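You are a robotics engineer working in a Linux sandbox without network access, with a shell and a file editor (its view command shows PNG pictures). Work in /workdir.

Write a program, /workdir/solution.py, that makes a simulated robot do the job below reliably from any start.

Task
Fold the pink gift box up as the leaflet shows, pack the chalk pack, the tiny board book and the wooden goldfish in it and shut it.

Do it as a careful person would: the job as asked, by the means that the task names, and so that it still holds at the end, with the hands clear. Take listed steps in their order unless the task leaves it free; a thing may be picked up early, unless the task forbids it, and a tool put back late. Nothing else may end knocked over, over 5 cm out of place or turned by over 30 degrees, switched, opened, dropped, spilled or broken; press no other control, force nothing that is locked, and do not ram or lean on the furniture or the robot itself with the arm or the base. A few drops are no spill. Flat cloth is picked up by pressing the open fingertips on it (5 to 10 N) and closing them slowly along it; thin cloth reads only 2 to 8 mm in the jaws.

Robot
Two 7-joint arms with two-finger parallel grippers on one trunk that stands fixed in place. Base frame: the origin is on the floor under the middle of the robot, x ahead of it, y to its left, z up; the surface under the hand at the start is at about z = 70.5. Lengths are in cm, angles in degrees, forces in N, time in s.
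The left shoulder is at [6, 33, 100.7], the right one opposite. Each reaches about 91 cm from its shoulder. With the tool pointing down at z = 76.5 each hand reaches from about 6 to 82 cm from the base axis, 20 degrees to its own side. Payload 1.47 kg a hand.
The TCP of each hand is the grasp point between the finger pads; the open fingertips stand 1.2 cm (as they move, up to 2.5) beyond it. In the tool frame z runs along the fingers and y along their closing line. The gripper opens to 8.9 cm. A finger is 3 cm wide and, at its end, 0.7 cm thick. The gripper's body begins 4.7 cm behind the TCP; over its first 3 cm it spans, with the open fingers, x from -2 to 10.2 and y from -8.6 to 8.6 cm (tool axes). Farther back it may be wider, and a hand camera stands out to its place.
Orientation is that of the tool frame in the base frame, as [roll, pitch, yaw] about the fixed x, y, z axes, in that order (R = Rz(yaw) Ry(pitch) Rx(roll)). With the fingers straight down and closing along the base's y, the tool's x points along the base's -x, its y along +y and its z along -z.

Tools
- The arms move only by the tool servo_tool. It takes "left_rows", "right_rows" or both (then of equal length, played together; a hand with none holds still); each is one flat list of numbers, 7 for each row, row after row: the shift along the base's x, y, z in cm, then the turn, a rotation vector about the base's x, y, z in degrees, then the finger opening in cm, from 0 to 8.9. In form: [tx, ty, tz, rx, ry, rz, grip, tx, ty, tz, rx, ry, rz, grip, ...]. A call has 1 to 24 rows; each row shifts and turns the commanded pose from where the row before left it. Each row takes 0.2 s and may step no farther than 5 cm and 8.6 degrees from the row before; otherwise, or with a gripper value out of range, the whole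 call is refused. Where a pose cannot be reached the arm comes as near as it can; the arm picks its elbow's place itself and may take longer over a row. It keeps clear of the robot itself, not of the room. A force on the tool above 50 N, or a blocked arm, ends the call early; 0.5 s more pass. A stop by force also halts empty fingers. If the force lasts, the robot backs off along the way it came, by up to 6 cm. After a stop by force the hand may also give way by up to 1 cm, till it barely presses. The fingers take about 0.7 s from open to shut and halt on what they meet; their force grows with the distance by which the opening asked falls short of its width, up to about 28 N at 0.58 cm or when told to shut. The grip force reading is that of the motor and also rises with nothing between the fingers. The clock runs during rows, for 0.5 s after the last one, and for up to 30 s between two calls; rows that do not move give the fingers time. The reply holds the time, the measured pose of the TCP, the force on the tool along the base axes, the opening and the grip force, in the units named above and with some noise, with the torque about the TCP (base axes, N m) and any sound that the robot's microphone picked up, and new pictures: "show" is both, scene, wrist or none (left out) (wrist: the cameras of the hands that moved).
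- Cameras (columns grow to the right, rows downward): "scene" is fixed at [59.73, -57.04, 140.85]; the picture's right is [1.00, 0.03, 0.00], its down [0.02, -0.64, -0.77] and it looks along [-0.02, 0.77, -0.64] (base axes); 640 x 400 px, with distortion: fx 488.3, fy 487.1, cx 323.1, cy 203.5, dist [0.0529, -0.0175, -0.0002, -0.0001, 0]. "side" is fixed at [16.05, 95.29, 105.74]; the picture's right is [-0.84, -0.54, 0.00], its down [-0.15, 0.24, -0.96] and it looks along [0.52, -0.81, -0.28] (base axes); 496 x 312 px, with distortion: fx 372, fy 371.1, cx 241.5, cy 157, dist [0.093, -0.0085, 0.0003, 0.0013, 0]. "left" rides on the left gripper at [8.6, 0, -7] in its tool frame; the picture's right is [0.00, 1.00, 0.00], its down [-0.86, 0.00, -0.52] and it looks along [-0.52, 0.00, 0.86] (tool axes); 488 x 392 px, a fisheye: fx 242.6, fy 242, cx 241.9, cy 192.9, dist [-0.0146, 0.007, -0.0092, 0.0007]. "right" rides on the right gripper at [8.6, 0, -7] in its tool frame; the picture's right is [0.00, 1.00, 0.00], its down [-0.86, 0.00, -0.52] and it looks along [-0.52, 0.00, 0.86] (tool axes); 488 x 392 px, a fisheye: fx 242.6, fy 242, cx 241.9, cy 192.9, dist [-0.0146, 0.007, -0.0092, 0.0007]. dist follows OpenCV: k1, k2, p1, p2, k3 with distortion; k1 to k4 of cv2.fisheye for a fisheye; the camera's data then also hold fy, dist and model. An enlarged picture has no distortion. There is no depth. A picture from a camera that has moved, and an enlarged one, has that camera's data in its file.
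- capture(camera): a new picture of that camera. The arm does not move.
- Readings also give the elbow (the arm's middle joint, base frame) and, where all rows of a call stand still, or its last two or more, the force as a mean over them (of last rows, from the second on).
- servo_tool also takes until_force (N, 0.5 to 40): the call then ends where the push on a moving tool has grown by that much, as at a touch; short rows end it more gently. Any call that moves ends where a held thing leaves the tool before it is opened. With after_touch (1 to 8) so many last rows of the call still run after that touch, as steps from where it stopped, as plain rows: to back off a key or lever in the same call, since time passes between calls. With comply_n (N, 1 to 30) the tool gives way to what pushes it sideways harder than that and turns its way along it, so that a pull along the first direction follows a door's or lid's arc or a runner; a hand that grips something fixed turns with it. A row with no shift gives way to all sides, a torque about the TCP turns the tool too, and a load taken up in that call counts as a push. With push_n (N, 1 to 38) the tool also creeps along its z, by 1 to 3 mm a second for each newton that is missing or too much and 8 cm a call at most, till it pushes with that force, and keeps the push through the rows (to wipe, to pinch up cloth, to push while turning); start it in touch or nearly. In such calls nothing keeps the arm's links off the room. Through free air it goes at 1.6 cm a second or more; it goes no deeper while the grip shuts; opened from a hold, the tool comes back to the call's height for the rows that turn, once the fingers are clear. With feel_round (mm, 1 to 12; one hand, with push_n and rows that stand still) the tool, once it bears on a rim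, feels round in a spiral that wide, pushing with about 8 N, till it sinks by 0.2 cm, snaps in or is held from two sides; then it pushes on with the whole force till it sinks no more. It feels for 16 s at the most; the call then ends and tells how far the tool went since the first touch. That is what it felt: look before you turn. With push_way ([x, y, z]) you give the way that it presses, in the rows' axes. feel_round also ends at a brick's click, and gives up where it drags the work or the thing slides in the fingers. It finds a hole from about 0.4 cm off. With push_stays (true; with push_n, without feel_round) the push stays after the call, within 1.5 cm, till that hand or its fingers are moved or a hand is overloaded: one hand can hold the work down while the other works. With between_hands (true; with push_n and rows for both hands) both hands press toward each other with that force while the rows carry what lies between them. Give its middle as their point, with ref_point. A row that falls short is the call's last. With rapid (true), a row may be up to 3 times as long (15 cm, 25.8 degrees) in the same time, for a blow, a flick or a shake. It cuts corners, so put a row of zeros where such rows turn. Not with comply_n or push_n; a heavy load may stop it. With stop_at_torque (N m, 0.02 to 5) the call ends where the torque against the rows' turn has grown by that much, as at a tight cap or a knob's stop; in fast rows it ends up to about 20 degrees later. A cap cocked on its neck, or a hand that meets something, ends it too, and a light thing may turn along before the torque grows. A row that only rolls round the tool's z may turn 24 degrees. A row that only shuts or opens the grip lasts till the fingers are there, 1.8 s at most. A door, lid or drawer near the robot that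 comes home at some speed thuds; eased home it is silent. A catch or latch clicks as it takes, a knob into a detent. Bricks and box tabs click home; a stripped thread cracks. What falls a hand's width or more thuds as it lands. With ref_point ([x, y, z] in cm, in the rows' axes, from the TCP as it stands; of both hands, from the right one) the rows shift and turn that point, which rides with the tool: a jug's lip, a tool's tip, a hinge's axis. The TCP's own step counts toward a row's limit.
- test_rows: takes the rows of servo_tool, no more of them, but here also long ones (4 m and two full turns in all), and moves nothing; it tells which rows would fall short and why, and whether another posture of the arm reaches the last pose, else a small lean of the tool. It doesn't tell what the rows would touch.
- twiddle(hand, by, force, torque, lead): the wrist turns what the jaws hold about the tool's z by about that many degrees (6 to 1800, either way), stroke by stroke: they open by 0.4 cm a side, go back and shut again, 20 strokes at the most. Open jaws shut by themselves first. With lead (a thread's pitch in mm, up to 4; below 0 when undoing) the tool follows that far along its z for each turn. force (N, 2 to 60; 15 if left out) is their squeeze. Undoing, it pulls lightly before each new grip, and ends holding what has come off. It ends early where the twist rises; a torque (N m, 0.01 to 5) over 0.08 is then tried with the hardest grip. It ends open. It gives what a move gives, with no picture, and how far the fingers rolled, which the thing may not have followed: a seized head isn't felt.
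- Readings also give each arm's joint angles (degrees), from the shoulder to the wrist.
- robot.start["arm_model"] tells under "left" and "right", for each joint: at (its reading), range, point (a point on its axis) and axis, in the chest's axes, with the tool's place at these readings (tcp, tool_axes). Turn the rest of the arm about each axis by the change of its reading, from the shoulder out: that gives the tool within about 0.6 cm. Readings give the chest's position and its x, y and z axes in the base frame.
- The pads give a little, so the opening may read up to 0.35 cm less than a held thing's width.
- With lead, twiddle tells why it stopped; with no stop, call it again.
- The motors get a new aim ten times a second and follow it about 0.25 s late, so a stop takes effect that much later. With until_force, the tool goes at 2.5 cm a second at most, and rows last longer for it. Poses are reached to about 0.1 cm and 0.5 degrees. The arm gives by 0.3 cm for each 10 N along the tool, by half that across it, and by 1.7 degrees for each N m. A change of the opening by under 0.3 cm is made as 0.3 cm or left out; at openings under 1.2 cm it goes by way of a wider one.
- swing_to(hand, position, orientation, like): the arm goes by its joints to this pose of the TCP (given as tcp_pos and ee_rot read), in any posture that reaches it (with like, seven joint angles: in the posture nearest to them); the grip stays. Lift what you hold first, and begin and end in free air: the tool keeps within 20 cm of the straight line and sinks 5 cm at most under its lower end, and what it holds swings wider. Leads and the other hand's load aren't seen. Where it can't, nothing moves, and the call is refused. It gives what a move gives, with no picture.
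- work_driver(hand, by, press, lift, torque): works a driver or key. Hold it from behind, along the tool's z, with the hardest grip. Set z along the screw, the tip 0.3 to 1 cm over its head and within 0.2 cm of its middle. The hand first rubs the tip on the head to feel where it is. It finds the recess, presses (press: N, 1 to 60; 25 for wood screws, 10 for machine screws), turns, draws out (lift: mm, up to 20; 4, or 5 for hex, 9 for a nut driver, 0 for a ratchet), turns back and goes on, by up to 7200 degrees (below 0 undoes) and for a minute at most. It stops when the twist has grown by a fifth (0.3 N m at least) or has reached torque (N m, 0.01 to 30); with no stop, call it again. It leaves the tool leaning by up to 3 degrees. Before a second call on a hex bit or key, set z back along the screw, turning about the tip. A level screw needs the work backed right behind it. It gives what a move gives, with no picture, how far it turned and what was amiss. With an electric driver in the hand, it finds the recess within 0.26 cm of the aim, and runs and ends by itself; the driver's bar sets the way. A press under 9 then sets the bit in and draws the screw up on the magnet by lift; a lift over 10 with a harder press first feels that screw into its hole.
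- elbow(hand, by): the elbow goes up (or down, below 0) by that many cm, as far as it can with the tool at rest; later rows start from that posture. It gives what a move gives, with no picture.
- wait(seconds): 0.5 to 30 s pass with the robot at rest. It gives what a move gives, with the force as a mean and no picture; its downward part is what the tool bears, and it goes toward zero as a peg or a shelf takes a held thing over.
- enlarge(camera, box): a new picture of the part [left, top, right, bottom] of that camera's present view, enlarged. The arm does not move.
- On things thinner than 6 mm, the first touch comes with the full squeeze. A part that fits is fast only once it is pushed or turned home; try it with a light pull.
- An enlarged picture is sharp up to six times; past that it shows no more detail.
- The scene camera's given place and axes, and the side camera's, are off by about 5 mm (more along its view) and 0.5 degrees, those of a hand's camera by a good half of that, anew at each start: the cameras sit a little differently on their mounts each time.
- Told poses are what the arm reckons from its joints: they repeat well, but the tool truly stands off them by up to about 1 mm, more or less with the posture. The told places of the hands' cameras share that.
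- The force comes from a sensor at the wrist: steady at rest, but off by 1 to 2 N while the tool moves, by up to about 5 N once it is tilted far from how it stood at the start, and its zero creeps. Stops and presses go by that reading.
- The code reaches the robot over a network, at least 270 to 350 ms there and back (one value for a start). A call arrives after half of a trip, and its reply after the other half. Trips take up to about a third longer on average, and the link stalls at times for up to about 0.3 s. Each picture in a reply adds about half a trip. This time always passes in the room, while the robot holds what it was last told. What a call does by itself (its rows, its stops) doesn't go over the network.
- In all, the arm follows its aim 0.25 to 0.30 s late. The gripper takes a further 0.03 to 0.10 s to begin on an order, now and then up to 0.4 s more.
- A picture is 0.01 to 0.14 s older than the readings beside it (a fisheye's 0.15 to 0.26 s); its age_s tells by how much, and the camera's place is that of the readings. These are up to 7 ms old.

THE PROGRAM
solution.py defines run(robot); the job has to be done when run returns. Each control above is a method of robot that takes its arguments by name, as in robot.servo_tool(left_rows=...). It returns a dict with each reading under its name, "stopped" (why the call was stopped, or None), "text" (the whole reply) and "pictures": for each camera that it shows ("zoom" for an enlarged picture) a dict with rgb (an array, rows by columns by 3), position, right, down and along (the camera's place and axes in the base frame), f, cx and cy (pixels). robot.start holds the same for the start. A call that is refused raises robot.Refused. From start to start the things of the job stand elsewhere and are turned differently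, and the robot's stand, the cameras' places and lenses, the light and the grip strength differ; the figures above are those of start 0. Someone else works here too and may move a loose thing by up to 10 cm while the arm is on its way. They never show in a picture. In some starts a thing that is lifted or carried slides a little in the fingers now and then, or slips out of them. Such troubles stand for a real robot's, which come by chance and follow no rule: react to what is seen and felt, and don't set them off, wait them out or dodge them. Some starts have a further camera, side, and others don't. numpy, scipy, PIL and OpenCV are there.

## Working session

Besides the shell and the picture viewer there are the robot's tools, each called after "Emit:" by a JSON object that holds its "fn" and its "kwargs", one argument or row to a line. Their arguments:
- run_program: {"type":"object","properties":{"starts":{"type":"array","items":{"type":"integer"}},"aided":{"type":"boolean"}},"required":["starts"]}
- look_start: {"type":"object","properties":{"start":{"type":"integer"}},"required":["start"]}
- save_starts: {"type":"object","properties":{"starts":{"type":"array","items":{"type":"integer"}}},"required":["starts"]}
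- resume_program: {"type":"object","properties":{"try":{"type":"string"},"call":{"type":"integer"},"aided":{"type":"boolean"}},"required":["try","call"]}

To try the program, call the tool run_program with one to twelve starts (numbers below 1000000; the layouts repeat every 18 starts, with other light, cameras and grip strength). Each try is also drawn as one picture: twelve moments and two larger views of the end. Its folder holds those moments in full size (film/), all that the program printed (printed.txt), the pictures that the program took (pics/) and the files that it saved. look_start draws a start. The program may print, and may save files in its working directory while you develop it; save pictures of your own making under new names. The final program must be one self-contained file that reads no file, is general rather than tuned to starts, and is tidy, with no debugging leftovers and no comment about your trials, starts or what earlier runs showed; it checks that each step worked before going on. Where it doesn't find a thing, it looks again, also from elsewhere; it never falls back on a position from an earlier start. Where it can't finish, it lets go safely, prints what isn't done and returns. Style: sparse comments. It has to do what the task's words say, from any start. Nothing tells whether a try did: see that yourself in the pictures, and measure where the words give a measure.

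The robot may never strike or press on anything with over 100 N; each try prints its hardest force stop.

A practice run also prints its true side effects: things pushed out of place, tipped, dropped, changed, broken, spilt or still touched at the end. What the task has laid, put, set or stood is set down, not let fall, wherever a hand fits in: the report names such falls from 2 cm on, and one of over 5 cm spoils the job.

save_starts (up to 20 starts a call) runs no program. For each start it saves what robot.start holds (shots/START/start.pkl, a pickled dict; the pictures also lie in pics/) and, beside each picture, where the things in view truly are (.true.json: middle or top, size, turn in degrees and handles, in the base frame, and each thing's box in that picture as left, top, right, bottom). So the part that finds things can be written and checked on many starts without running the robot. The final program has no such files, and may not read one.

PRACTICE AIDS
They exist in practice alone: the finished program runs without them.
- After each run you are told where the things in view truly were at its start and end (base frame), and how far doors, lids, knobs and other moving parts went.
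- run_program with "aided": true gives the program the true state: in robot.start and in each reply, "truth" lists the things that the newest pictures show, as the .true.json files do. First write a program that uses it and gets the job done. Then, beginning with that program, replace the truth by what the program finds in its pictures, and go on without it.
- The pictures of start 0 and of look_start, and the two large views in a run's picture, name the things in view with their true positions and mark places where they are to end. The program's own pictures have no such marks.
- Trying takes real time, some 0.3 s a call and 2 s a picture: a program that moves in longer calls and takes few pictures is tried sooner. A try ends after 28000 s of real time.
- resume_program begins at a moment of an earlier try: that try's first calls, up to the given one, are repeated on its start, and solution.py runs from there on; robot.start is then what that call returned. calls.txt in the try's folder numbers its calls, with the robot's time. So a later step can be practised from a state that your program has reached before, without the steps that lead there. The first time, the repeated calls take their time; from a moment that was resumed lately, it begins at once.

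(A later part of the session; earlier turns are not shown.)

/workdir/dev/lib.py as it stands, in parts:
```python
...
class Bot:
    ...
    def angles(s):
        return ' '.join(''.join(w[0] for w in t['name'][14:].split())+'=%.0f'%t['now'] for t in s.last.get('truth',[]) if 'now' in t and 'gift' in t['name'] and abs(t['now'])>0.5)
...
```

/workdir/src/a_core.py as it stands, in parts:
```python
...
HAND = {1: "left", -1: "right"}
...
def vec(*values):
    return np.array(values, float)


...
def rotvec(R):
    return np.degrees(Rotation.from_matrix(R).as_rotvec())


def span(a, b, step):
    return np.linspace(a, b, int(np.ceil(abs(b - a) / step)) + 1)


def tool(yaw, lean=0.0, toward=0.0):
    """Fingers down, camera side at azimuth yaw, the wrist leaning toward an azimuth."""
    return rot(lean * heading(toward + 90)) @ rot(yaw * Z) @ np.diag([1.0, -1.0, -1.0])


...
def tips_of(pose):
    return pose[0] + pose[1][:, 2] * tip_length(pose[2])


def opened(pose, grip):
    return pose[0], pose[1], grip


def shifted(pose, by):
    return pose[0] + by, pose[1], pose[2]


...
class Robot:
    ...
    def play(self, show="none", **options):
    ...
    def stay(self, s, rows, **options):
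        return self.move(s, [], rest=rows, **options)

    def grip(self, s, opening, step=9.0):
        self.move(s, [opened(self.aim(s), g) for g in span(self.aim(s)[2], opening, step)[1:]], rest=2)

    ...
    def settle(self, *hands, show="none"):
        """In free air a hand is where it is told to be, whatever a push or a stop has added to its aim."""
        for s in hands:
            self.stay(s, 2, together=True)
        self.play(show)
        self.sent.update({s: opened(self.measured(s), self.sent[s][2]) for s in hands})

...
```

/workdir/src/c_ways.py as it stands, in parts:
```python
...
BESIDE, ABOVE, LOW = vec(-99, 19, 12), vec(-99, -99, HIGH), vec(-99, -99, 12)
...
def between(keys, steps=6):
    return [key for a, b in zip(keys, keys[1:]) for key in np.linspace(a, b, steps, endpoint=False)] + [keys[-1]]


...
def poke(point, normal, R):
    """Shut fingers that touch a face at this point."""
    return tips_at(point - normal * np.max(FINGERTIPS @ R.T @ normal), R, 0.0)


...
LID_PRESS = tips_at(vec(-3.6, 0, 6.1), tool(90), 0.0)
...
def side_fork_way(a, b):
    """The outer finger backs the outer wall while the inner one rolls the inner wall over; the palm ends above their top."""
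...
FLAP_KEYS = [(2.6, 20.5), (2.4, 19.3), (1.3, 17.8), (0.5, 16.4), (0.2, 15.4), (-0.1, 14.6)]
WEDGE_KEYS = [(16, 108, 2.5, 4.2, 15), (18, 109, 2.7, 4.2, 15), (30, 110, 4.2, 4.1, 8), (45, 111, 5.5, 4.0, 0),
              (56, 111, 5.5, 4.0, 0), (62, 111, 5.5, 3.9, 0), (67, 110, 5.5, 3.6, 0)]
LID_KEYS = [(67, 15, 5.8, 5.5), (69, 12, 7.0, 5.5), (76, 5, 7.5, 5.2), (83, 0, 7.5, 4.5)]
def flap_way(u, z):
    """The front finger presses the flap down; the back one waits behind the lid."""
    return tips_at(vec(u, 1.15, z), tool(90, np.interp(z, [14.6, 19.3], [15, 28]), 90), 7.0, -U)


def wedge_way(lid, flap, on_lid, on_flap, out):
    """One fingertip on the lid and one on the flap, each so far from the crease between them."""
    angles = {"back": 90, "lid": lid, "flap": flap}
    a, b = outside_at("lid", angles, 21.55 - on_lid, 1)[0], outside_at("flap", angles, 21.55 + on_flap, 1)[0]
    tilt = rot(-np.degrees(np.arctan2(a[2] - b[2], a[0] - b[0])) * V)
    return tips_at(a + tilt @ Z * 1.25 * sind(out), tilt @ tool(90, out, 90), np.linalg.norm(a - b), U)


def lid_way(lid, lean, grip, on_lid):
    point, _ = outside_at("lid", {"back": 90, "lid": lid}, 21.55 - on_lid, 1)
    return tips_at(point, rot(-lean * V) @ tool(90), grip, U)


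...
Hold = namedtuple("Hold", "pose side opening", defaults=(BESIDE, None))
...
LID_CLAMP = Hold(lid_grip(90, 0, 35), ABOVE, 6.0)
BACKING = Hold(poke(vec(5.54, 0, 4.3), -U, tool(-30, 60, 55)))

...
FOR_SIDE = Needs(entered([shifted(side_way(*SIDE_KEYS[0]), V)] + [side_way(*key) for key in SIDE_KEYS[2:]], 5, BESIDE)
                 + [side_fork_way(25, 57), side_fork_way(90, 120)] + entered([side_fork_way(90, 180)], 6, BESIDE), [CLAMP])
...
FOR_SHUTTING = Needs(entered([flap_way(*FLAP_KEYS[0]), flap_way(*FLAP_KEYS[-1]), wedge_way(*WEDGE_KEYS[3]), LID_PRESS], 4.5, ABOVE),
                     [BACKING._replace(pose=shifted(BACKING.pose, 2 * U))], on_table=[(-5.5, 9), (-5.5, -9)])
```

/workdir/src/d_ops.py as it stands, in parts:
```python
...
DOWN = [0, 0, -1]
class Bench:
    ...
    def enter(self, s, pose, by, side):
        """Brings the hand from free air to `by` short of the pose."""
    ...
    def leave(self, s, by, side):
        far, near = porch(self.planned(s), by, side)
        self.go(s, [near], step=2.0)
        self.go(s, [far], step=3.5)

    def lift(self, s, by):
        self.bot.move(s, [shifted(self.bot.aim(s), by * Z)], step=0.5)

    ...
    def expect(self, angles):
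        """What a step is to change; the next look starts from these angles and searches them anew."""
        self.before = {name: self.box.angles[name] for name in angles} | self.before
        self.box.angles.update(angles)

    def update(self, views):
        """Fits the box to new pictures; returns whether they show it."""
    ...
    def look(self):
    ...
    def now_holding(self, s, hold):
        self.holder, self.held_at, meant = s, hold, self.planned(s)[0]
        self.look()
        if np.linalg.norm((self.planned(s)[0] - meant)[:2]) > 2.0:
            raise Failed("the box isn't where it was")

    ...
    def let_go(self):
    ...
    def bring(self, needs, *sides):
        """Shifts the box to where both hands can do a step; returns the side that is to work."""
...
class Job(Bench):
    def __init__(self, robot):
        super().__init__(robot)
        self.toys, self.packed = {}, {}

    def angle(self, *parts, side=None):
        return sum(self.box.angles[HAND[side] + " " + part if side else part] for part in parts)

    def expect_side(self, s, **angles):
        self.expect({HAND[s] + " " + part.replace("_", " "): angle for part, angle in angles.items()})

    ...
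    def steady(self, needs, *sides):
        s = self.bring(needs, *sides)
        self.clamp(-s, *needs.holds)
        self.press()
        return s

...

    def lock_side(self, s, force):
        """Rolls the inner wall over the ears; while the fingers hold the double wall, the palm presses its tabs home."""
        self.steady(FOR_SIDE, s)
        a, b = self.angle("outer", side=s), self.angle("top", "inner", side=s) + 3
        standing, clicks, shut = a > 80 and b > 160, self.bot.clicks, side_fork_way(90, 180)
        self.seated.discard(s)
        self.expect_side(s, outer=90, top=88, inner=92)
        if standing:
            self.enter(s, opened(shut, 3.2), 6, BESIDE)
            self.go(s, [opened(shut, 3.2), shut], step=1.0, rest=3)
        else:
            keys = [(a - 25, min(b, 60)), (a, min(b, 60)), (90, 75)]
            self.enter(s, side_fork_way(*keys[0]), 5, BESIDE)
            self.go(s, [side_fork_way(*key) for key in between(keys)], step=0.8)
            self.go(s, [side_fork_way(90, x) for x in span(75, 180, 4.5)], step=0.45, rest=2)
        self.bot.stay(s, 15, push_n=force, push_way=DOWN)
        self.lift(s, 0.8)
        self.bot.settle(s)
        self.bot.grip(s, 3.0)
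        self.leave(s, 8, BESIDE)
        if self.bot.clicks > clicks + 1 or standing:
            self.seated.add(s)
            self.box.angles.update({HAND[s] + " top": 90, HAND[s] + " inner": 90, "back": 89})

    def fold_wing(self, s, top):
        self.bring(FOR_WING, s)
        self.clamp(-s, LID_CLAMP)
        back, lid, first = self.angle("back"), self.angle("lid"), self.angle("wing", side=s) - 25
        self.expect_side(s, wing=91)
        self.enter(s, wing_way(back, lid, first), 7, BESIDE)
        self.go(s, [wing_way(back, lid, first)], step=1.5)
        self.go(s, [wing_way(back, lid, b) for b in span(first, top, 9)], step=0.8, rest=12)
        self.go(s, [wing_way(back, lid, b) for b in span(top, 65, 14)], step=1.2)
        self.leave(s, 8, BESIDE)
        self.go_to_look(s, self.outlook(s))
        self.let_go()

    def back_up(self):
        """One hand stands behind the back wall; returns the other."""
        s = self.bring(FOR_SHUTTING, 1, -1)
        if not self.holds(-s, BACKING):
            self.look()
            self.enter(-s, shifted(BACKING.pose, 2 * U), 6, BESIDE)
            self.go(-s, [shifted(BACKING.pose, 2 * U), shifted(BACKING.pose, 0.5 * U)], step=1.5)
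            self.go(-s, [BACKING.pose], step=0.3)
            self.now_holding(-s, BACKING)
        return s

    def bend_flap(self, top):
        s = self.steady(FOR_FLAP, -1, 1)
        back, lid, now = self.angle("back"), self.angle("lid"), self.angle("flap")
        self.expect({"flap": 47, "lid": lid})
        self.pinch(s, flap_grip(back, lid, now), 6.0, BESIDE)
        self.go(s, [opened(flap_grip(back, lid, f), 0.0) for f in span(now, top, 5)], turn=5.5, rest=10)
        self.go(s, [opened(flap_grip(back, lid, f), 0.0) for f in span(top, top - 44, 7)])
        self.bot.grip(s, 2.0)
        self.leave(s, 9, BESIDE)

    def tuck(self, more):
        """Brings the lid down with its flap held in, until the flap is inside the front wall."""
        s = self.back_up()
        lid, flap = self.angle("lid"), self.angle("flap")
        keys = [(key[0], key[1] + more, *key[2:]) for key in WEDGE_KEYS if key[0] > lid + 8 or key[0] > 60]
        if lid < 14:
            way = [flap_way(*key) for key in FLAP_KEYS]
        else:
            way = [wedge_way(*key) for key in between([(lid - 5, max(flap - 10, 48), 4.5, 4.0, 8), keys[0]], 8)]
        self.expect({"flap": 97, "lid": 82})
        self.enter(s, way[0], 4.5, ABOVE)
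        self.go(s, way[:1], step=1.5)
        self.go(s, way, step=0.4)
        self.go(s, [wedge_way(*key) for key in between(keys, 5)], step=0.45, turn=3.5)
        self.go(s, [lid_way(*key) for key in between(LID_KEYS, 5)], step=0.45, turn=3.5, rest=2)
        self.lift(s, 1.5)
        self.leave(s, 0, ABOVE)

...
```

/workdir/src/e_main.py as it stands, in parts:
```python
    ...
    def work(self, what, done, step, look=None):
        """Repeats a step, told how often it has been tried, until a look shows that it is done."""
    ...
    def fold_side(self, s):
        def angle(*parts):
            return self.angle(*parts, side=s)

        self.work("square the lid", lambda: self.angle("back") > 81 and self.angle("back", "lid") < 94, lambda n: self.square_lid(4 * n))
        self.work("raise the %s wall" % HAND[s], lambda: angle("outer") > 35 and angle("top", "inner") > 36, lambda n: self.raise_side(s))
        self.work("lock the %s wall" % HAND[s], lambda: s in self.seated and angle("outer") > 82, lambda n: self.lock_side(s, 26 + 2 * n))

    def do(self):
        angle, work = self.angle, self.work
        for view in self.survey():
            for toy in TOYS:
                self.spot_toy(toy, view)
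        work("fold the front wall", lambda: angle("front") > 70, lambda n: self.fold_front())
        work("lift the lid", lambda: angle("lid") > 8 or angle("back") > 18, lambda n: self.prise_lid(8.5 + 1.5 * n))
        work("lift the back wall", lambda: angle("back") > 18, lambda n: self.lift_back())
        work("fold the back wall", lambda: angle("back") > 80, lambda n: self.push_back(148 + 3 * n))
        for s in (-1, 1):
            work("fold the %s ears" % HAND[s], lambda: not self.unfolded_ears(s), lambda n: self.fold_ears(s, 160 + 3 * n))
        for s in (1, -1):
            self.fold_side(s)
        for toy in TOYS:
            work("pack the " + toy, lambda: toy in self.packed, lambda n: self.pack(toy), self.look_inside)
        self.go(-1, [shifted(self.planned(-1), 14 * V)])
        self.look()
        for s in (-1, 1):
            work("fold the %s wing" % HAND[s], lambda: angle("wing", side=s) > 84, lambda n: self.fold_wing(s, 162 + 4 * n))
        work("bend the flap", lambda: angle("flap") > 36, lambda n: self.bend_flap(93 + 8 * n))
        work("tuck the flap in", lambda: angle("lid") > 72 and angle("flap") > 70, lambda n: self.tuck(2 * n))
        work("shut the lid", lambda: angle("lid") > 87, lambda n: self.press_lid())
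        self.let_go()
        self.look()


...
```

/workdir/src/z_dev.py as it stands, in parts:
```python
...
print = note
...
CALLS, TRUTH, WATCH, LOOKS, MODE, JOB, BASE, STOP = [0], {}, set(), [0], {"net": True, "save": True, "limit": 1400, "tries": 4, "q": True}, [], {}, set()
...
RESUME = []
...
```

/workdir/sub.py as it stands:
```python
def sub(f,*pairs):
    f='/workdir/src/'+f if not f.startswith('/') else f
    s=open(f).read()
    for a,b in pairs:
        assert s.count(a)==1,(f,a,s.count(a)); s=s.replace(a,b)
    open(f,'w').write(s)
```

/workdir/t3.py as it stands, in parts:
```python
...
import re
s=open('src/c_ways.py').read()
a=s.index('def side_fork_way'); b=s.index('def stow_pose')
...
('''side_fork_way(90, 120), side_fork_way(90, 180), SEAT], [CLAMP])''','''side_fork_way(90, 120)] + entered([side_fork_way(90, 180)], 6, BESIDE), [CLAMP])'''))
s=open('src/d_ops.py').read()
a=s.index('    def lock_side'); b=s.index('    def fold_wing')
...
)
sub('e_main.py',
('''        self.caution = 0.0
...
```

```bash
cd /workdir && cat > t71.py <<'E'
import glob,pickle,os
os.chdir('/tmp'); 
exec(''.join(open(f).read() for f in sorted(glob.glob('/workdir/src/[a-y]*.py'))))
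print([(x,round(side_fork_way(90,x)[2],2)) for x in range(75,181,5)])
for k in WEDGE_KEYS: p=wedge_way(*k); print(k,tips_of(p).round(2),round(p[2],2), rotvec(p[1]@tool(90).T).round())
for k in LID_KEYS: p=lid_way(*k); print(k,tips_of(p).round(2),round(p[2],2), rotvec(p[1]@tool(90).T).round())
E
python3 t71.py; for r in 0 10; do echo == $r; awk '/^# lock/{p=1} /^# (raise|pack)/{p=0} p' runs/067_start$r/trace.txt | grep -v "pinch\|press:" | sed 's/q\[[^]]*\]//g' | cut -c1-210; done
```

```text
[(75, 4.5), (80, 4.5), (85, np.float64(4.47)), (90, np.float64(4.41)), (95, np.float64(4.46)), (100, np.float64(4.48)), (105, np.float64(4.48)), (110, np.float64(4.45)), (115, np.float64(4.4)), (120, np.float64(4.32)), (125, np.float64(4.24)), (130, np.float64(4.14)), (135, np.float64(4.01)), (140, np.float64(3.83)), (145, np.float64(3.6)), (150, np.float64(3.32)), (155, np.float64(2.91)), (160, np.float64(2.5)), (165, np.float64(2.1)), (170, np.float64(1.7)), (175, np.float64(1.32)), (180, np.float64(0.94))]
(16, 108, 2.5, 4.2, 15) [ 1.19  1.   13.91] 4.39 [-15.   2.   0.]
(18, 109, 2.7, 4.2, 15) [ 0.97  1.   13.64] 4.41 [-15.   1.   0.]
(30, 110, 4.2, 4.1, 8) [-0.02  1.   11.77] 4.99 [-8.  6.  0.]
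(45, 111, 5.5, 4.0, 0) [-0.8   1.    9.56] 5.75 [0. 2. 0.]
(56, 111, 5.5, 4.0, 0) [-1.38  1.    8.31] 5.75 [ 0. -9. -0.]
(62, 111, 5.5, 3.9, 0) [-1.58  1.    7.64] 5.71 [ -0. -14.   0.]
(67, 110, 5.5, 3.6, 0) [-1.73  1.    7.18] 5.67 [  0. -16.   0.]
(67, 15, 5.8, 5.5) [-1.81  1.    7.21] 5.8 [  0. -15.  -0.]
(69, 12, 7.0, 5.5) [-2.5   1.    7.08] 7.0 [  0. -12.  -0.]
(76, 5, 7.5, 5.2) [-3.3   1.    6.99] 7.5 [ 0. -5. -0.]
(83, 0, 7.5, 4.5) [-4.14  1.    6.79] 7.5 [0. 0. 0.]
== 0
# lock the left wall 0 n 153 t 462.8
     154 t470 lock_side:1363 L24 [ 1.02 16.89  5.21] F[ 0 -1  0] w2.52  R0 [-5.52 -4.04  3.08] F[-1 -1  8] w0.28   | li=23 lt=29 | d [-0.2  0.   0.3]
     156 t477 lock_side:1363 L24 [1.48 7.33 6.05] F[1 1 2] w4.44  R0 [-5.52 -4.03  3.08] F[-1 -1  8] w0.28   | lbe=90 lfe=90 li=40 lo=90 lt=55 | d [-0.2  0.1  0.4]
     158 t482 lock_side:1363 L22 [1.46 8.5  2.82] F[ 1  2 -1] w0.96  R0 [-5.53 -4.05  3.07] F[-2 -2  9] w0.28   | lbe=90 lfe=90 li=116 lo=90 lt=63 | d [-0.2  0.   0.5]
     160 t484 lock_side:1363 L15 [1.43 8.55 2.04] F[0 2 3] w0.92  R0 [-5.52 -4.05  3.07] F[-2 -2  9] w0.28 {'push_n': 26} STOP | lbe=90 lfe=90 li=116 lo=90 lt=63 | d [-0.2  0.   0.3]
     162 t488 lock_side:1363 L12 [1.62 8.53 1.79] F[-6 -2 21] w0.96  R0 [-5.47 -4.03  3.06] F[-1  0  9] w0.32 {'push_n': 26}  | lbe=90 lfe=90 li=104 lo=90 lt=76 | d [-0.1  0.   0. ]
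     164 t490 lock_side:1365 L4 [1.64 8.56 1.75] F[-1 -1  8] w0.96  R0 [-5.46 -4.03  3.06] F[-1 -1  9] w0.32   | back=83 lbe=90 lfe=90 li=100 lo=90 lt=80 | d [-0.1  0.   0.1]
   ! 166 look/views:980 ['heard: click, click']
     166 t497 look/views:980 L24 [-4.47 13.79 26.28] F[0 0 0] w7.20  R0 [-5.48 -4.03  3.06] F[-1 -1  9] w0.28   
     167 t499 look/views:980 L7 [-5.23  8.94 27.45] F[0 0 0] w8.84  R0 [-5.48 -4.02  3.06] F[-2 -1  9] w0.28   
 look 22 n 168 [50.9 36.   6.2] d [-0.  0.  0.] back=89(88) li=93(100) lo=89 lt=94 err [ 0.15 -0.1  -0.61]  1.4s
# lock the left wall 1 n 168 t 499.4
     169 t507 lock_side:1363 L24 [-1.15  8.42  6.03] F[0 0 0] w3.16  R0 [-5.46 -4.03  3.06] F[-2 -2  9] w0.28   | lbe=90 lt=79 | d [-0.2  0.1  0.6]
     171 t511 lock_side:1363 L8 [1.53 8.5  2.9 ] F[ 0  2 -1] w1.00  R0 [-5.45 -4.04  3.05] F[-1 -1  9] w0.28   | lbe=90 lt=79 | d [-0.1  0.1  0.2]
     173 t515 lock_side:1363 L15 [1.49 8.52 1.6 ] F[-5  1 22] w1.00  R0 [-5.45 -4.04  3.04] F[-1  0  9] w0.28 {'push_n': 28}  | lbe=90 li=91 lt=90 | d [-0.1  0.1  0.2]
     175 t517 lock_side:1365 L4 [1.53 8.51 1.64] F[-2  2 13] w1.00  R0 [-5.45 -4.04  3.04] F[-1 -1  9] w0.28   | lbe=90 li=91 lt=89 | d [-0.1  0.   0.1]
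     177 t524 look/views:980 L24 [-4.52 13.7  26.05] F[0 0 0] w7.24  R0 [-5.45 -4.03  3.05] F[-1 -1  8] w0.28   
     178 t527 look/views:980 L7 [-5.25  8.85 27.29] F[0 0 0] w8.84  R0 [-5.45 -4.03  3.03] F[-1 -1  9] w0.28   
 look 23 n 179 [50.8 36.   6.2] d [-0.  0. -0.] li=90(90) lo=89 lt=89 err [ 0.04 -0.09 -0.34]  1.0s
# lock the right wall 0 n 213 t 592.2
     214 t601 lock_side:1363 L0 [-5.38  3.92  3.18] F[-1 -1  9] w0.28 R24 [  1.54 -14.32   6.9 ] F[ 0 -1  0] w3.44    | ri=2 ro=53 rt=48 | d [ 0.  -0.   0.1]
     216 t607 lock_side:1363 L0 [-5.39  3.94  3.13] F[ 0 -1  8] w0.28 R24 [ 1.5  -6.94  4.62] F[ 1 -1  3] w4.28    | rbe=90 rfe=90 ri=20 ro=90 rt=100 | d [ 0.  -0.   0.1]
     218 t611 lock_side:1363 L0 [-5.42  3.97  3.12] F[ 0  0 10] w0.32 R15 [ 1.52 -8.44  2.88] F[1 1 0] w1.04    | rbe=90 ri=109 ro=90 rt=70 | d [ 0.  -0.   0.1]
     220 t614 lock_side:1363 L0 [-5.41  4.01  3.12] F[0 1 9] w0.28 R15 [ 1.62 -8.38  1.91] F[-1 -5  8] w1.00  {'push_n': 26} STOP | rbe=90 ri=103 ro=90 rt=76 | d [0.  0.1 0.7]
   ! 222 lock_side:1363 ['heard: click, click']
     222 t617 lock_side:1363 L0 [-5.43  4.06  3.12] F[0 2 9] w0.28 R10 [ 1.57 -8.19  1.72] F[ -3 -10  19] w1.08  {'push_n': 26}  | rbe=90 rfe=90 ri=92 ro=90 rt=89 | d [0.  0.2 0.5]
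     224 t619 lock_side:1365 L0 [-5.45  4.07  3.14] F[-1  2  9] w0.32 R4 [ 1.57 -8.23  1.7 ] F[-1 -6 14] w1.04    | rbe=90 rfe=90 ri=92 ro=90 rt=89 | d [0.  0.2 0.8]
     226 t626 look/views:980 L0 [-5.45  4.05  3.14] F[-1  2  8] w0.32 R24 [ -4.35 -11.61  26.34] F[0 0 0] w8.84    
 look 27 n 227 [ 49.9  36.3 -11.5] d [-0.1  0.1  0.4] ri=90(92) ro=89 rt=91 err [-0.14 -0.05 -0.34]  1.2s
== 10
# lock the left wall 0 n 148 t 448.6
     149 t456 lock_side:1363 L24 [ 1.1  17.03  5.1 ] F[1 0 0] w2.49  R0 [-5.35 -3.89  2.83] F[-1 -1  9] w0.29   |  | d [ 0.1 -0.1  0.4]
     151 t462 lock_side:1363 L24 [1.55 7.27 5.99] F[0 0 1] w4.32  R0 [-5.35 -3.89  2.82] F[-1 -1  9] w0.29   | lbe=90 lfe=90 li=20 lo=90 lt=73 | d [ 0.1 -0.1  0.5]
     153 t468 lock_side:1363 L22 [1.54 8.45 2.82] F[ 0 -2 -2] w1.07  R0 [-5.33 -3.82  2.81] F[-2 -1  9] w0.29   | lbe=90 lfe=90 li=110 lo=90 lt=71 | d [ 0.1 -0.   0.3]
   ! 155 lock_side:1363 ['heard: click, click']
     155 t470 lock_side:1363 L15 [1.52 8.47 1.68] F[-3 -1 12] w0.99  R0 [-5.31 -3.79  2.8 ] F[0 0 9] w0.29 {'push_n': 26} STOP | back=88 lbe=90 lfe=90 li=90 lo=90 lt=91 | d [ 0.1 -0.   0.2]
     157 t474 lock_side:1363 L9 [1.47 8.48 1.59] F[-3 -1 19] w0.96  R0 [-5.31 -3.79  2.79] F[0 0 8] w0.29 {'push_n': 26}  | back=88 lbe=90 lfe=90 li=89 lo=90 lt=91 | d [ 0.1 -0.   0.2]
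     159 t476 lock_side:1365 L4 [1.49 8.49 1.69] F[-1 -1  9] w0.96  R0 [-5.31 -3.79  2.8 ] F[0 0 9] w0.29   | back=88 lbe=90 lfe=90 li=89 lo=90 lt=91 | d [ 0.1 -0.   0.2]
     161 t483 look/views:980 L24 [-4.5  13.86 26.3 ] F[0 0 0] w7.28  R0 [-5.31 -3.78  2.79] F[-1  0  9] w0.29   
     162 t485 look/views:980 L7 [-5.22  9.03 27.5 ] F[1 0 0] w8.87  R0 [-5.31 -3.78  2.79] F[-1  0  9] w0.29   
 look 21 n 163 [54.  17.9  5.3] d [0.1 0.1 0.3] back=89(88) lfe=89(90) li=91(89) lo=88 lt=96(90) err [ 0.09  0.04 -0.22]  1.2s
   swing 164 look:1049 left [-117  -51  127    3  -28  -14   22]
     164 t490 look:1049 L0 [-5.3   8.95 27.47] F[1 0 0] w8.87 R0 [-5.5  -3.86  2.77] F[-1 -1  9] w0.29   
     165 t492 look:1049 L2 [-5.33  8.97 27.46] F[ 1 -1  0] w8.87  R0 [-5.5  -3.86  2.77] F[-1  0  9] w0.29   
# lock the right wall 0 n 197 t 552.8
     198 t562 lock_side:1363 L0 [-5.6   3.93  3.15] F[-1  2  8] w0.29 R24 [  1.46 -14.73   6.67] F[0 0 0] w3.25    | ri=2 ro=51 rt=48 | d [-0.2 -0.2  0.7]
     200 t568 lock_side:1363 L0 [-5.6   3.93  3.15] F[-1  2 10] w0.32 R24 [ 1.59 -7.16  4.88] F[ 0 -3  4] w4.29    | rbe=90 rfe=90 ri=16 ro=90 rt=99 | d [-0.2 -0.2  0.7]
     202 t573 lock_side:1363 L0 [-5.62  3.93  3.14] F[0 2 8] w0.29 R16 [ 1.56 -8.61  2.89] F[ 1 -1  1] w1.25    | rbe=90 ri=106 ro=90 rt=70 | d [-0.2 -0.2  0.3]
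     204 t578 lock_side:1363 L0 [-5.62  3.94  3.14] F[0 2 9] w0.29 R15 [ 1.64 -8.57  1.83] F[-6 -9 21] w1.19  {'push_n': 26}  | rbe=90 rfe=90 ri=107 ro=90 rt=70 | d [-0.2 -0.2  0.3]
     206 t580 lock_side:1365 L0 [-5.63  3.94  3.14] F[0 2 9] w0.29 R4 [ 1.64 -8.59  1.82] F[-1 -5 11] w1.25    | rbe=90 ri=107 ro=90 rt=70 | d [-0.2 -0.2  0.3]
     208 t587 look/views:980 L0 [-5.62  3.93  3.14] F[-1  2 10] w0.29 R24 [-7.29 -9.72 26.85] F[0 0 0] w8.87    
     209 t588 look/views:980 L0 [-5.62  3.93  3.14] F[-1  2  9] w0.29 R1 [-7.27 -9.76 26.85] F[0 0 0] w8.87    
 look 25 n 210 [54.1 17.9 -5.6] d [-0.2 -0.2  0.3] lt=96(90) rbe=87 ri=92(107) ro=89 rt=90 err [ 0.11  0.14 -0.57] NET ['right inner']  1.0s
   swing 211 look:1049 right [-51  -6  55   1 -16  -3  11]
     211 t592 look:1049 L0 [-5.42  4.15  3.14] F[-1  2 10] w0.29 R0 [-7.15 -9.51 26.9 ] F[0 0 0] w8.87   
     212 t593 look:1049 L0 [-5.41  4.15  3.14] F[-1  2  9] w0.29 R2 [-7.15 -9.5  26.88] F[0 0 0] w8.87    
# lock the right wall 1 n 212 t 593.2
     213 t600 lock_side:1363 L0 [-5.46  4.07  3.16] F[0 1 9] w0.29 R24 [ 1.51 -8.6   2.88] F[-1 -1  0] w0.96    | rbe=90 ri=104 rt=76 | d [ 0.  -0.1  0. ]
     215 t601 lock_side:1363 L0 [-5.45  4.06  3.16] F[0 1 9] w0.29 R2 [ 1.5  -8.58  2.88] F[ 0 -2  0] w0.96    | rbe=90 ri=104 rt=76 | d [ 0.  -0.1  0. ]
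   ! 217 lock_side:1363 ['heard: click, click']
     217 t603 lock_side:1363 L0 [-5.47  4.08  3.15] F[0 1 9] w0.29 R15 [ 1.47 -8.59  1.86] F[ 0 -3  3] w0.96  {'push_n': 28} STOP | rbe=90 ri=99 rt=82 | d [ 0.  -0.1  0.1]
     219 t607 lock_side:1363 L0 [-5.44  4.12  3.15] F[0 2 8] w0.32 R12 [ 1.66 -8.42  1.67] F[-7 -9 22] w1.04  {'push_n': 28}  | rbe=90 ri=91 | d [0.1 0.  0.6]
     221 t609 lock_side:1365 L0 [-5.43  4.12  3.15] F[0 2 9] w0.32 R4 [ 1.67 -8.47  1.66] F[-3 -5 14] w0.99    | rbe=90 ri=91 | d [0.1 0.  0.6]
     223 t616 look/views:980 L0 [-5.43  4.11  3.15] F[0 2 8] w0.32 R24 [-7.25 -9.92 26.54] F[0 0 0] w8.87    
     224 t618 look/views:980 L0 [-5.43  4.11  3.15] F[0 2 9] w0.32 R1 [-7.26 -9.91 26.56] F[0 0 0] w8.87    
 look 26 n 225 [54.2 18.1 -5.5] d [0.1 0.2 0. ] lt=96(90) ri=88(91) ro=88 rt=100 err [ 0.09  0.17 -0.33]  1.9s
```

```bash
cd /workdir && python3 - <<'E'
from sub import sub
sub('c_ways.py',
("""WEDGE_KEYS = [(16, 108, 2.5, 4.2, 15), (18, 109, 2.7, 4.2, 15), (30, 110, 4.2, 4.1, 8), (45, 111, 5.5, 4.0, 0),
              (56, 111, 5.5, 4.0, 0), (62, 111, 5.5, 3.9, 0), (67, 110, 5.5, 3.6, 0)]""",
"""WEDGE_KEYS = [(16, 108, 2.5, 4.2, 15), (18, 109, 2.7, 4.2, 15), (30, 112, 4.2, 4.1, 8), (45, 117, 5.5, 4.0, 0),
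              (56, 120, 5.5, 4.0, 0), (62, 120, 5.5, 3.9, 0), (67, 119, 5.5, 3.6, 0)]"""),
("on_table=[(-5.5, 9), (-5.5, -9)])","on_table=[(-7, 9), (-7, -9)])"),
("BACKING = Hold(poke(vec(5.54, 0, 4.3)","BACKING = Hold(poke(vec(5.4, 0, 4.3)"))
s=open('src/d_ops.py').read()
a=s.index('    def lock_side'); b=s.index('    def fold_wing')
s=s[:a]+'''    def lock_side(self, s, attempt):
        """Rolls the inner wall over the ears; while the fingers hold the double wall, the palm presses its tabs home."""
        self.steady(FOR_SIDE, s)
        a, b = self.angle("outer", side=s), self.angle("top", "inner", side=s) + 3
        standing, clicks = a > 80 and b > 160, self.bot.clicks
        self.expect_side(s, outer=90, top=88, inner=92)
        if standing:
            self.enter(s, opened(side_fork_way(90, 180), 3.2), 6, BESIDE)
            self.go(s, [opened(side_fork_way(90, 180), 3.2)], step=1.0)
        else:
            keys = [(a - 25, min(b, 60)), (a, min(b, 60)), (90, 75)]
            self.enter(s, side_fork_way(*keys[0]), 5, BESIDE)
            self.go(s, [side_fork_way(*key) for key in between(keys)], step=0.8)
            self.go(s, [side_fork_way(90, x) for x in span(75, 165, 4.5)], step=0.45)
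        for _ in range(3):
            caught = self.bot.clicks > clicks + 1
            for x in (172, 180):
                self.go(s, [side_fork_way(90, x)], rest=2)
            self.bot.stay(s, 15, push_n=26 + 2 * attempt, push_way=DOWN)
            self.lift(s, 1.4)
            self.bot.grip(s, 2.2)
            self.bot.settle(s)
            if caught:
                break
        self.bot.grip(s, 3.0)
        self.leave(s, 8, BESIDE)
        if self.bot.clicks > clicks + 1 or standing and attempt > 1:
            self.seated.add(s)
            self.box.angles.update({HAND[s] + " top": 90, HAND[s] + " inner": 90, "back": 89})

'''+s[b:]
a=s.index('    def back_up'); b=s.index('    def bend_flap')
s=s[:a]+s[b:]
a=s.index('    def tuck')
s=s[:a]+'''    def back_up(self, s):
        """The fingers stand behind the back wall, so that the box can't give way."""
        self.let_go()
        self.look()
        self.enter(s, shifted(BACKING.pose, 2 * U), 6, BESIDE)
        self.go(s, [shifted(BACKING.pose, 2 * U), shifted(BACKING.pose, 0.6 * U)], step=1.5)
        self.go(s, [BACKING.pose], step=0.3)
        self.now_holding(s, BACKING)

    def tuck(self, s, more):
        """Brings the lid down with its flap held in, until the flap is inside the front wall."""
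        self.back_up(-s)
        lid, flap = self.angle("lid"), self.angle("flap")
        keys = [(key[0], key[1] + more * (key[0] > 40), *key[2:]) for key in WEDGE_KEYS if key[0] > lid + 8 or key[0] > 60]
        if lid < 14:
            way = [flap_way(*key) for key in FLAP_KEYS]
        else:
            way = [wedge_way(*key) for key in between([(lid - 5, max(flap - 10, 48), 4.5, 4.0, 8), keys[0]], 8)]
        self.expect({"flap": 97, "lid": 80})
        self.enter(s, way[0], 4.5, ABOVE)
        self.go(s, way[:1], step=1.5)
        self.go(s, way, step=0.4)
        self.go(s, [wedge_way(*key) for key in between(keys, 5)], step=0.45, turn=3.5)
        self.go(s, [lid_way(*key) for key in between(LID_KEYS, 5)], step=0.45, turn=3.5, rest=2)
        self.lift(s, 1.5)
        self.leave(s, 0, ABOVE)

    def press_lid(self, s, force):
        self.let_go()
        self.expect({"flap": 88, "lid": 91})
        self.enter(s, shifted(LID_PRESS, 4 * Z), 0, ABOVE)
        self.go(s, [shifted(LID_PRESS, -0.3 * Z)], step=0.3, until_force=force - 1)
        self.bot.stay(s, 10, push_n=force, push_way=DOWN)
        self.lift(s, 2)
        self.leave(s, 0, ABOVE)

    def tucked(self):
        return self.angle("lid") > 70 and self.angle("flap") > 70

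    def shut(self, attempt):
        """Once the lid is coming down, nothing is left to take the box by, and it stays where it is."""
        if self.angle("lid") < 20 or self.shutter is None:
            self.shutter = self.bring(FOR_SHUTTING, 1, -1)
        if not self.tucked():
            self.tuck(self.shutter, 3 * attempt)
            self.look()
        if self.tucked():
            self.press_lid(self.shutter, 10 + 2 * attempt)

'''
s=s.replace("self.toys, self.packed = {}, {}","self.toys, self.packed, self.shutter = {}, {}, None")
open('src/d_ops.py','w').write(s)
sub('e_main.py',
('''        work("tuck the flap in", lambda: angle("lid") > 72 and angle("flap") > 70, lambda n: self.tuck(2 * n))
        work("shut the lid", lambda: angle("lid") > 87, lambda n: self.press_lid())
        self.let_go()
        self.look()
''','''        work("shut the lid", lambda: self.tucked() and angle("lid") > 86, self.shut)
'''),
('lambda n: self.lock_side(s, 26 + 2 * n))','lambda n: self.lock_side(s, n))'))
E
cat > dev/x23.py <<'E'
_go=Bench.go
def piecewise(n):
    def go(self, s, way, **o):
        if len(way) > n and not o.get("until_force"):
            for i in range(0,len(way),n):
                _go(self, s, way[i:i+n], **(o if i+n>=len(way) else {k:v for k,v in o.items() if k!="rest"})); self.bot.play()
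            return
        r=_go(self, s, way, **o); self.bot.play(); return r
    Bench.go=go
_run2=run
def run(robot):
    if robot.start["t"]>900:
        RESUME.extend(["067_start0", 347, "shut the lid"]); WATCH.update(["tuck","press_lid"]); MODE["q"]=False; piecewise(5)
    else:
        RESUME.extend(["067_start16", 101, "fold the left ears"]); WATCH.update(["fold_ears"]); STOP.add("square the lid"); piecewise(2)
        _sc=_scene
        def both(bot):
            CALLS[0]+=1; return {t["name"]: t for t in bot.api.capture(camera="side").get("truth", [])}|_sc(bot)
        globals()["_scene"]=both
    _run2(robot)
E
./build.sh dev/x23.py; python3 dry.py 0 5 7 16 2>&1 | cut -c1-200
```

```text
== 0 [57. 29. 20.] edge 40.5
plan FOR_FRONT -1 [44. 30. 30.] lack [0.] [0.] 0.6s
  plan FOR_BACK 1 [44. 36.  6.] lack [0.] [0.] 0.6s
  plan FOR_EARS -1 [48. 36. -6.] lack [0.] [0.] 0.5s
  plan FOR_EARS 1 [48. 34. 12.] lack [0.] [0.] 0.6s
  plan FOR_SIDE 1 [51. 34.  6.] lack [0.] [0.] 0.5s
  plan FOR_SIDE -1 [ 49.  34. -12.] lack [0.] [0.] 0.5s
  plan FOR_PACKING -1 [48. 22.  0.] lack [0.] [0.] 0.8s
  plan FOR_SHUTTING 1 [ 53.  34. -36.] lack [0.] [0.] 1.9s
END n 249 t 999

== 5 [63. 33.  9.] edge 50
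plan FOR_FRONT 1 [54.5 32.  -6. ] lack [0.] [0.] 1.1s
  plan FOR_BACK 1 [51.5 26.  12. ] lack [0.] [0.] 7.3s
  plan FOR_EARS -1 [ 57.5  26.  -12. ] lack [1.3] [0.] 1.5s
  plan FOR_EARS 1 [55.5 32.  18. ] lack [1.2] [0.] 3.8s
  plan FOR_SQUARING 1 [57.5 34.   6. ] lack [0.] [0.] 0.5s
  plan FOR_PACKING -1 [57.5 20.  24. ] lack [0.] [0.] 1.9s
  plan FOR_WING -1 [57.5 22.  -6. ] lack [0.] [0.] 0.6s
  plan FOR_WING 1 [56.5 20.  12. ] lack [0.] [0.] 2.3s
  plan FOR_SHUTTING 1 [ 59.5  30.  -42. ] lack [2.] [1.7] 4.4s
END n 253 t 1010
shut/tuck/enter/glide/glide REACH left -1.0
== 7 [ 60.  22. -38.] edge 40.5
plan FOR_FRONT -1 [48. 20.  0.] lack [0.] [0.] 0.5s
  plan FOR_SIDE 1 [51. 20.  0.] lack [0.] [0.] 0.5s
  plan FOR_SIDE -1 [51. 24.  0.] lack [0.] [0.] 0.4s
  plan FOR_PACKING -1 [49. 22.  6.] lack [0.] [0.] 0.3s
  plan FOR_SHUTTING 1 [ 51.  18. -12.] lack [0.] [0.] 0.6s
END n 234 t 934

== 16 [46. 30. 10.] edge 35
plan FOR_FRONT -1 [41.5 20.  12. ] lack [0.] [0.] 0.5s
  plan FOR_EARS 1 [42.5 20.   6. ] lack [0.] [0.] 0.5s
  plan FOR_SIDE 1 [49.5 16.  -6. ] lack [0.] [0.] 1.1s
  plan FOR_SIDE -1 [ 47.5  16.  -12. ] lack [0.] [0.] 0.5s
  plan FOR_WING 1 [47.5 16.   0. ] lack [0.] [0.] 0.4s
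  plan FOR_SHUTTING 1 [45.5 14.   0. ] lack [0.] [0.] 0.4s
END n 231 t 928
```

```bash
cd /workdir && python3 - <<'E'
from sub import sub
sub('c_ways.py',("on_table=[(-7, 9), (-7, -9)])","on_table=[(-7, 0), (-4.5, 9), (-4.5, -9)])"))
E
./build.sh dev/x23.py; python3 dry.py 0 5 3 6 2>&1 | grep -v "FOR_[FBEW]\|SIDE\|PACK" | cut -c1-200
```

```text
== 0 [57. 29. 20.] edge 40.5
  plan FOR_SHUTTING -1 [49. 22. 12.] lack [0.] [0.] 1.3s
END n 245 t 979

== 5 [63. 33.  9.] edge 50
  plan FOR_SQUARING 1 [57.5 34.   6. ] lack [0.] [0.] 0.4s
  plan FOR_SHUTTING 1 [ 57.5  30.  -36. ] lack [1.7] [0.] 4.1s
END n 253 t 1010

== 3 [62. 22. -5.] edge 45
  plan FOR_SHUTTING -1 [53.5 14.  12. ] lack [0.] [0.] 1.1s
END n 245 t 981

== 6 [ 58.  26. -22.] edge 45
  plan FOR_SHUTTING -1 [53.5 14.  12. ] lack [0.] [0.] 1.1s
END n 244 t 968
```

Emit:
{"fn": "resume_program", "kwargs": {
  "try": "067_start16",
  "call": 101,
  "aided": true
}}

```text
start 16: the program ran to its end; ended at 477 s after 136 calls; force stops 0; side effects: gift box front is still touched; picture: runs/070_start16/film.png
truly, at the start (base frame, cm): pink gift box middle [46.2, 30.3, 70.6], turned -80.0 degrees; chalk pack middle [47.8, -29.0, 71.9], turned 82.0 degrees; pink gift box inside top [46.6, 30.4, 70.8], turned -80.0 degrees; tiny board book middle [53.0, -18.6, 71.9], turned 99.0 degrees; wooden goldfish middle [56.7, -29.9, 71.9], turned 95.0 degrees; wooden play tray middle [52.8, -23.1, 71.2], turned 87.0 degrees; pink gift box right outer wall middle [48.4, 18.8, 70.6], turned to -0.0 degrees (shut 90.0, open 0.0); pink gift box back wall middle [54.4, 31.8, 70.6], turned to -0.0 degrees (shut 90.0, open 0.0); glockenspiel mallet middle [66.2, -37.0, 71.3], turned -90.0 degrees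; green hexagon block middle [75.8, -19.9, 72.4], turned -39.0 degrees; pink gift box right back ear middle [56.2, 21.1, 70.6], turned to 0.0 degrees (shut 90.0, open 0.0); pink gift box right wall top middle [49.0, 15.6, 70.6], turned to 0.0 degrees (shut 90.0, open 0.0); pink gift box front wall middle [38.1, 28.8, 70.6], turned to 0.0 degrees (shut 90.0, open 0.0); pink gift box right front ear middle [40.2, 18.1, 70.6], turned to -0.0 degrees (shut 90.0, open 0.0); toy glockenspiel middle [75.0, -37.0, 71.8], turned -90.0 degrees; pink gift box right inner wall middle [49.5, 12.4, 70.6], turned to 0.0 degrees (shut 90.0, open 0.0)
truly, at the end (base frame, cm): pink gift box middle [44.1, 23.9, 70.6], turned -102.0 degrees; chalk pack middle [47.8, -29.0, 71.9], turned 82.0 degrees; pink gift box inside top [44.5, 23.9, 70.8], turned -102.0 degrees; tiny board book middle [53.0, -18.6, 71.9], turned 99.0 degrees; wooden goldfish middle [56.7, -29.9, 71.9], turned 95.0 degrees; pink gift box right front ear middle [39.3, 16.1, 73.4], turned to 84.8 degrees (shut 90.0, open 0.0); pink gift box front wall middle [38.8, 25.1, 73.5], turned to 89.7 degrees (shut 90.0, open 0.0); pink gift box right outer wall middle [41.6, 12.5, 70.7], turned to 0.5 degrees (shut 90.0, open 0.0); pink gift box right back ear middle [46.1, 14.5, 73.9], turned to 81.5 degrees (shut 90.0, open 0.0); pink gift box right wall top middle [41.0, 9.3, 70.7], turned to 0.0 degrees (shut 90.0, open 0.0); pink gift box back wall middle [50.1, 22.7, 73.5], turned to 74.3 degrees (shut 90.0, open 0.0); pink gift box left front ear middle [42.9, 32.8, 73.4], turned to 91.3 degrees (shut 90.0, open 0.0); pink gift box right lid wing middle [48.3, 13.0, 81.5], turned to 0.1 degrees (shut 90.0, open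 0.0); pink gift box lid middle [50.4, 22.6, 81.5], turned to 21.7 degrees (shut 90.0, open 0.0); pink gift box right inner wall middle [40.3, 6.2, 70.7], turned to 0.1 degrees (shut 90.0, open 0.0); pink gift box left back ear middle [49.6, 31.3, 74.0], turned to 93.5 degrees (shut 90.0, open 0.0)
truly, parts that move: pink gift box right outer wall turns from 90 (shut) to 0 (open) degrees: -0 at the start, -0 to 0.5 on the way, 0.5 at the end; pink gift box back wall turns from 90 (shut) to 0 (open) degrees: -0 at the start, -0 to 142 on the way, 74.3 at the end; pink gift box right back ear turns from 90 (shut) to 0 (open) degrees: 0 at the start, -12.2 to 148.3 on the way, 81.5 at the end; pink gift box right wall top turns from 90 (shut) to 0 (open) degrees: 0 at the start, 0 to 0 on the way, 0 at the end; pink gift box front wall turns from 90 (shut) to 0 (open) degrees: 0 at the start, 0 to 140.1 on the way, 89.7 at the end; pink gift box right front ear turns from 90 (shut) to 0 (open) degrees: -0 at the start, -11 to 87.5 on the way, 84.8 at the end; pink gift box right inner wall turns from 90 (shut) to 0 (open) degrees: 0 at the start, 0 to 0.1 on the way, 0.1 at the end; pink gift box left back ear turns from 90 (shut) to 0 (open) degrees: 0 at the start, -0.8 to 160.4 on the way, 93.5 at the end
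```

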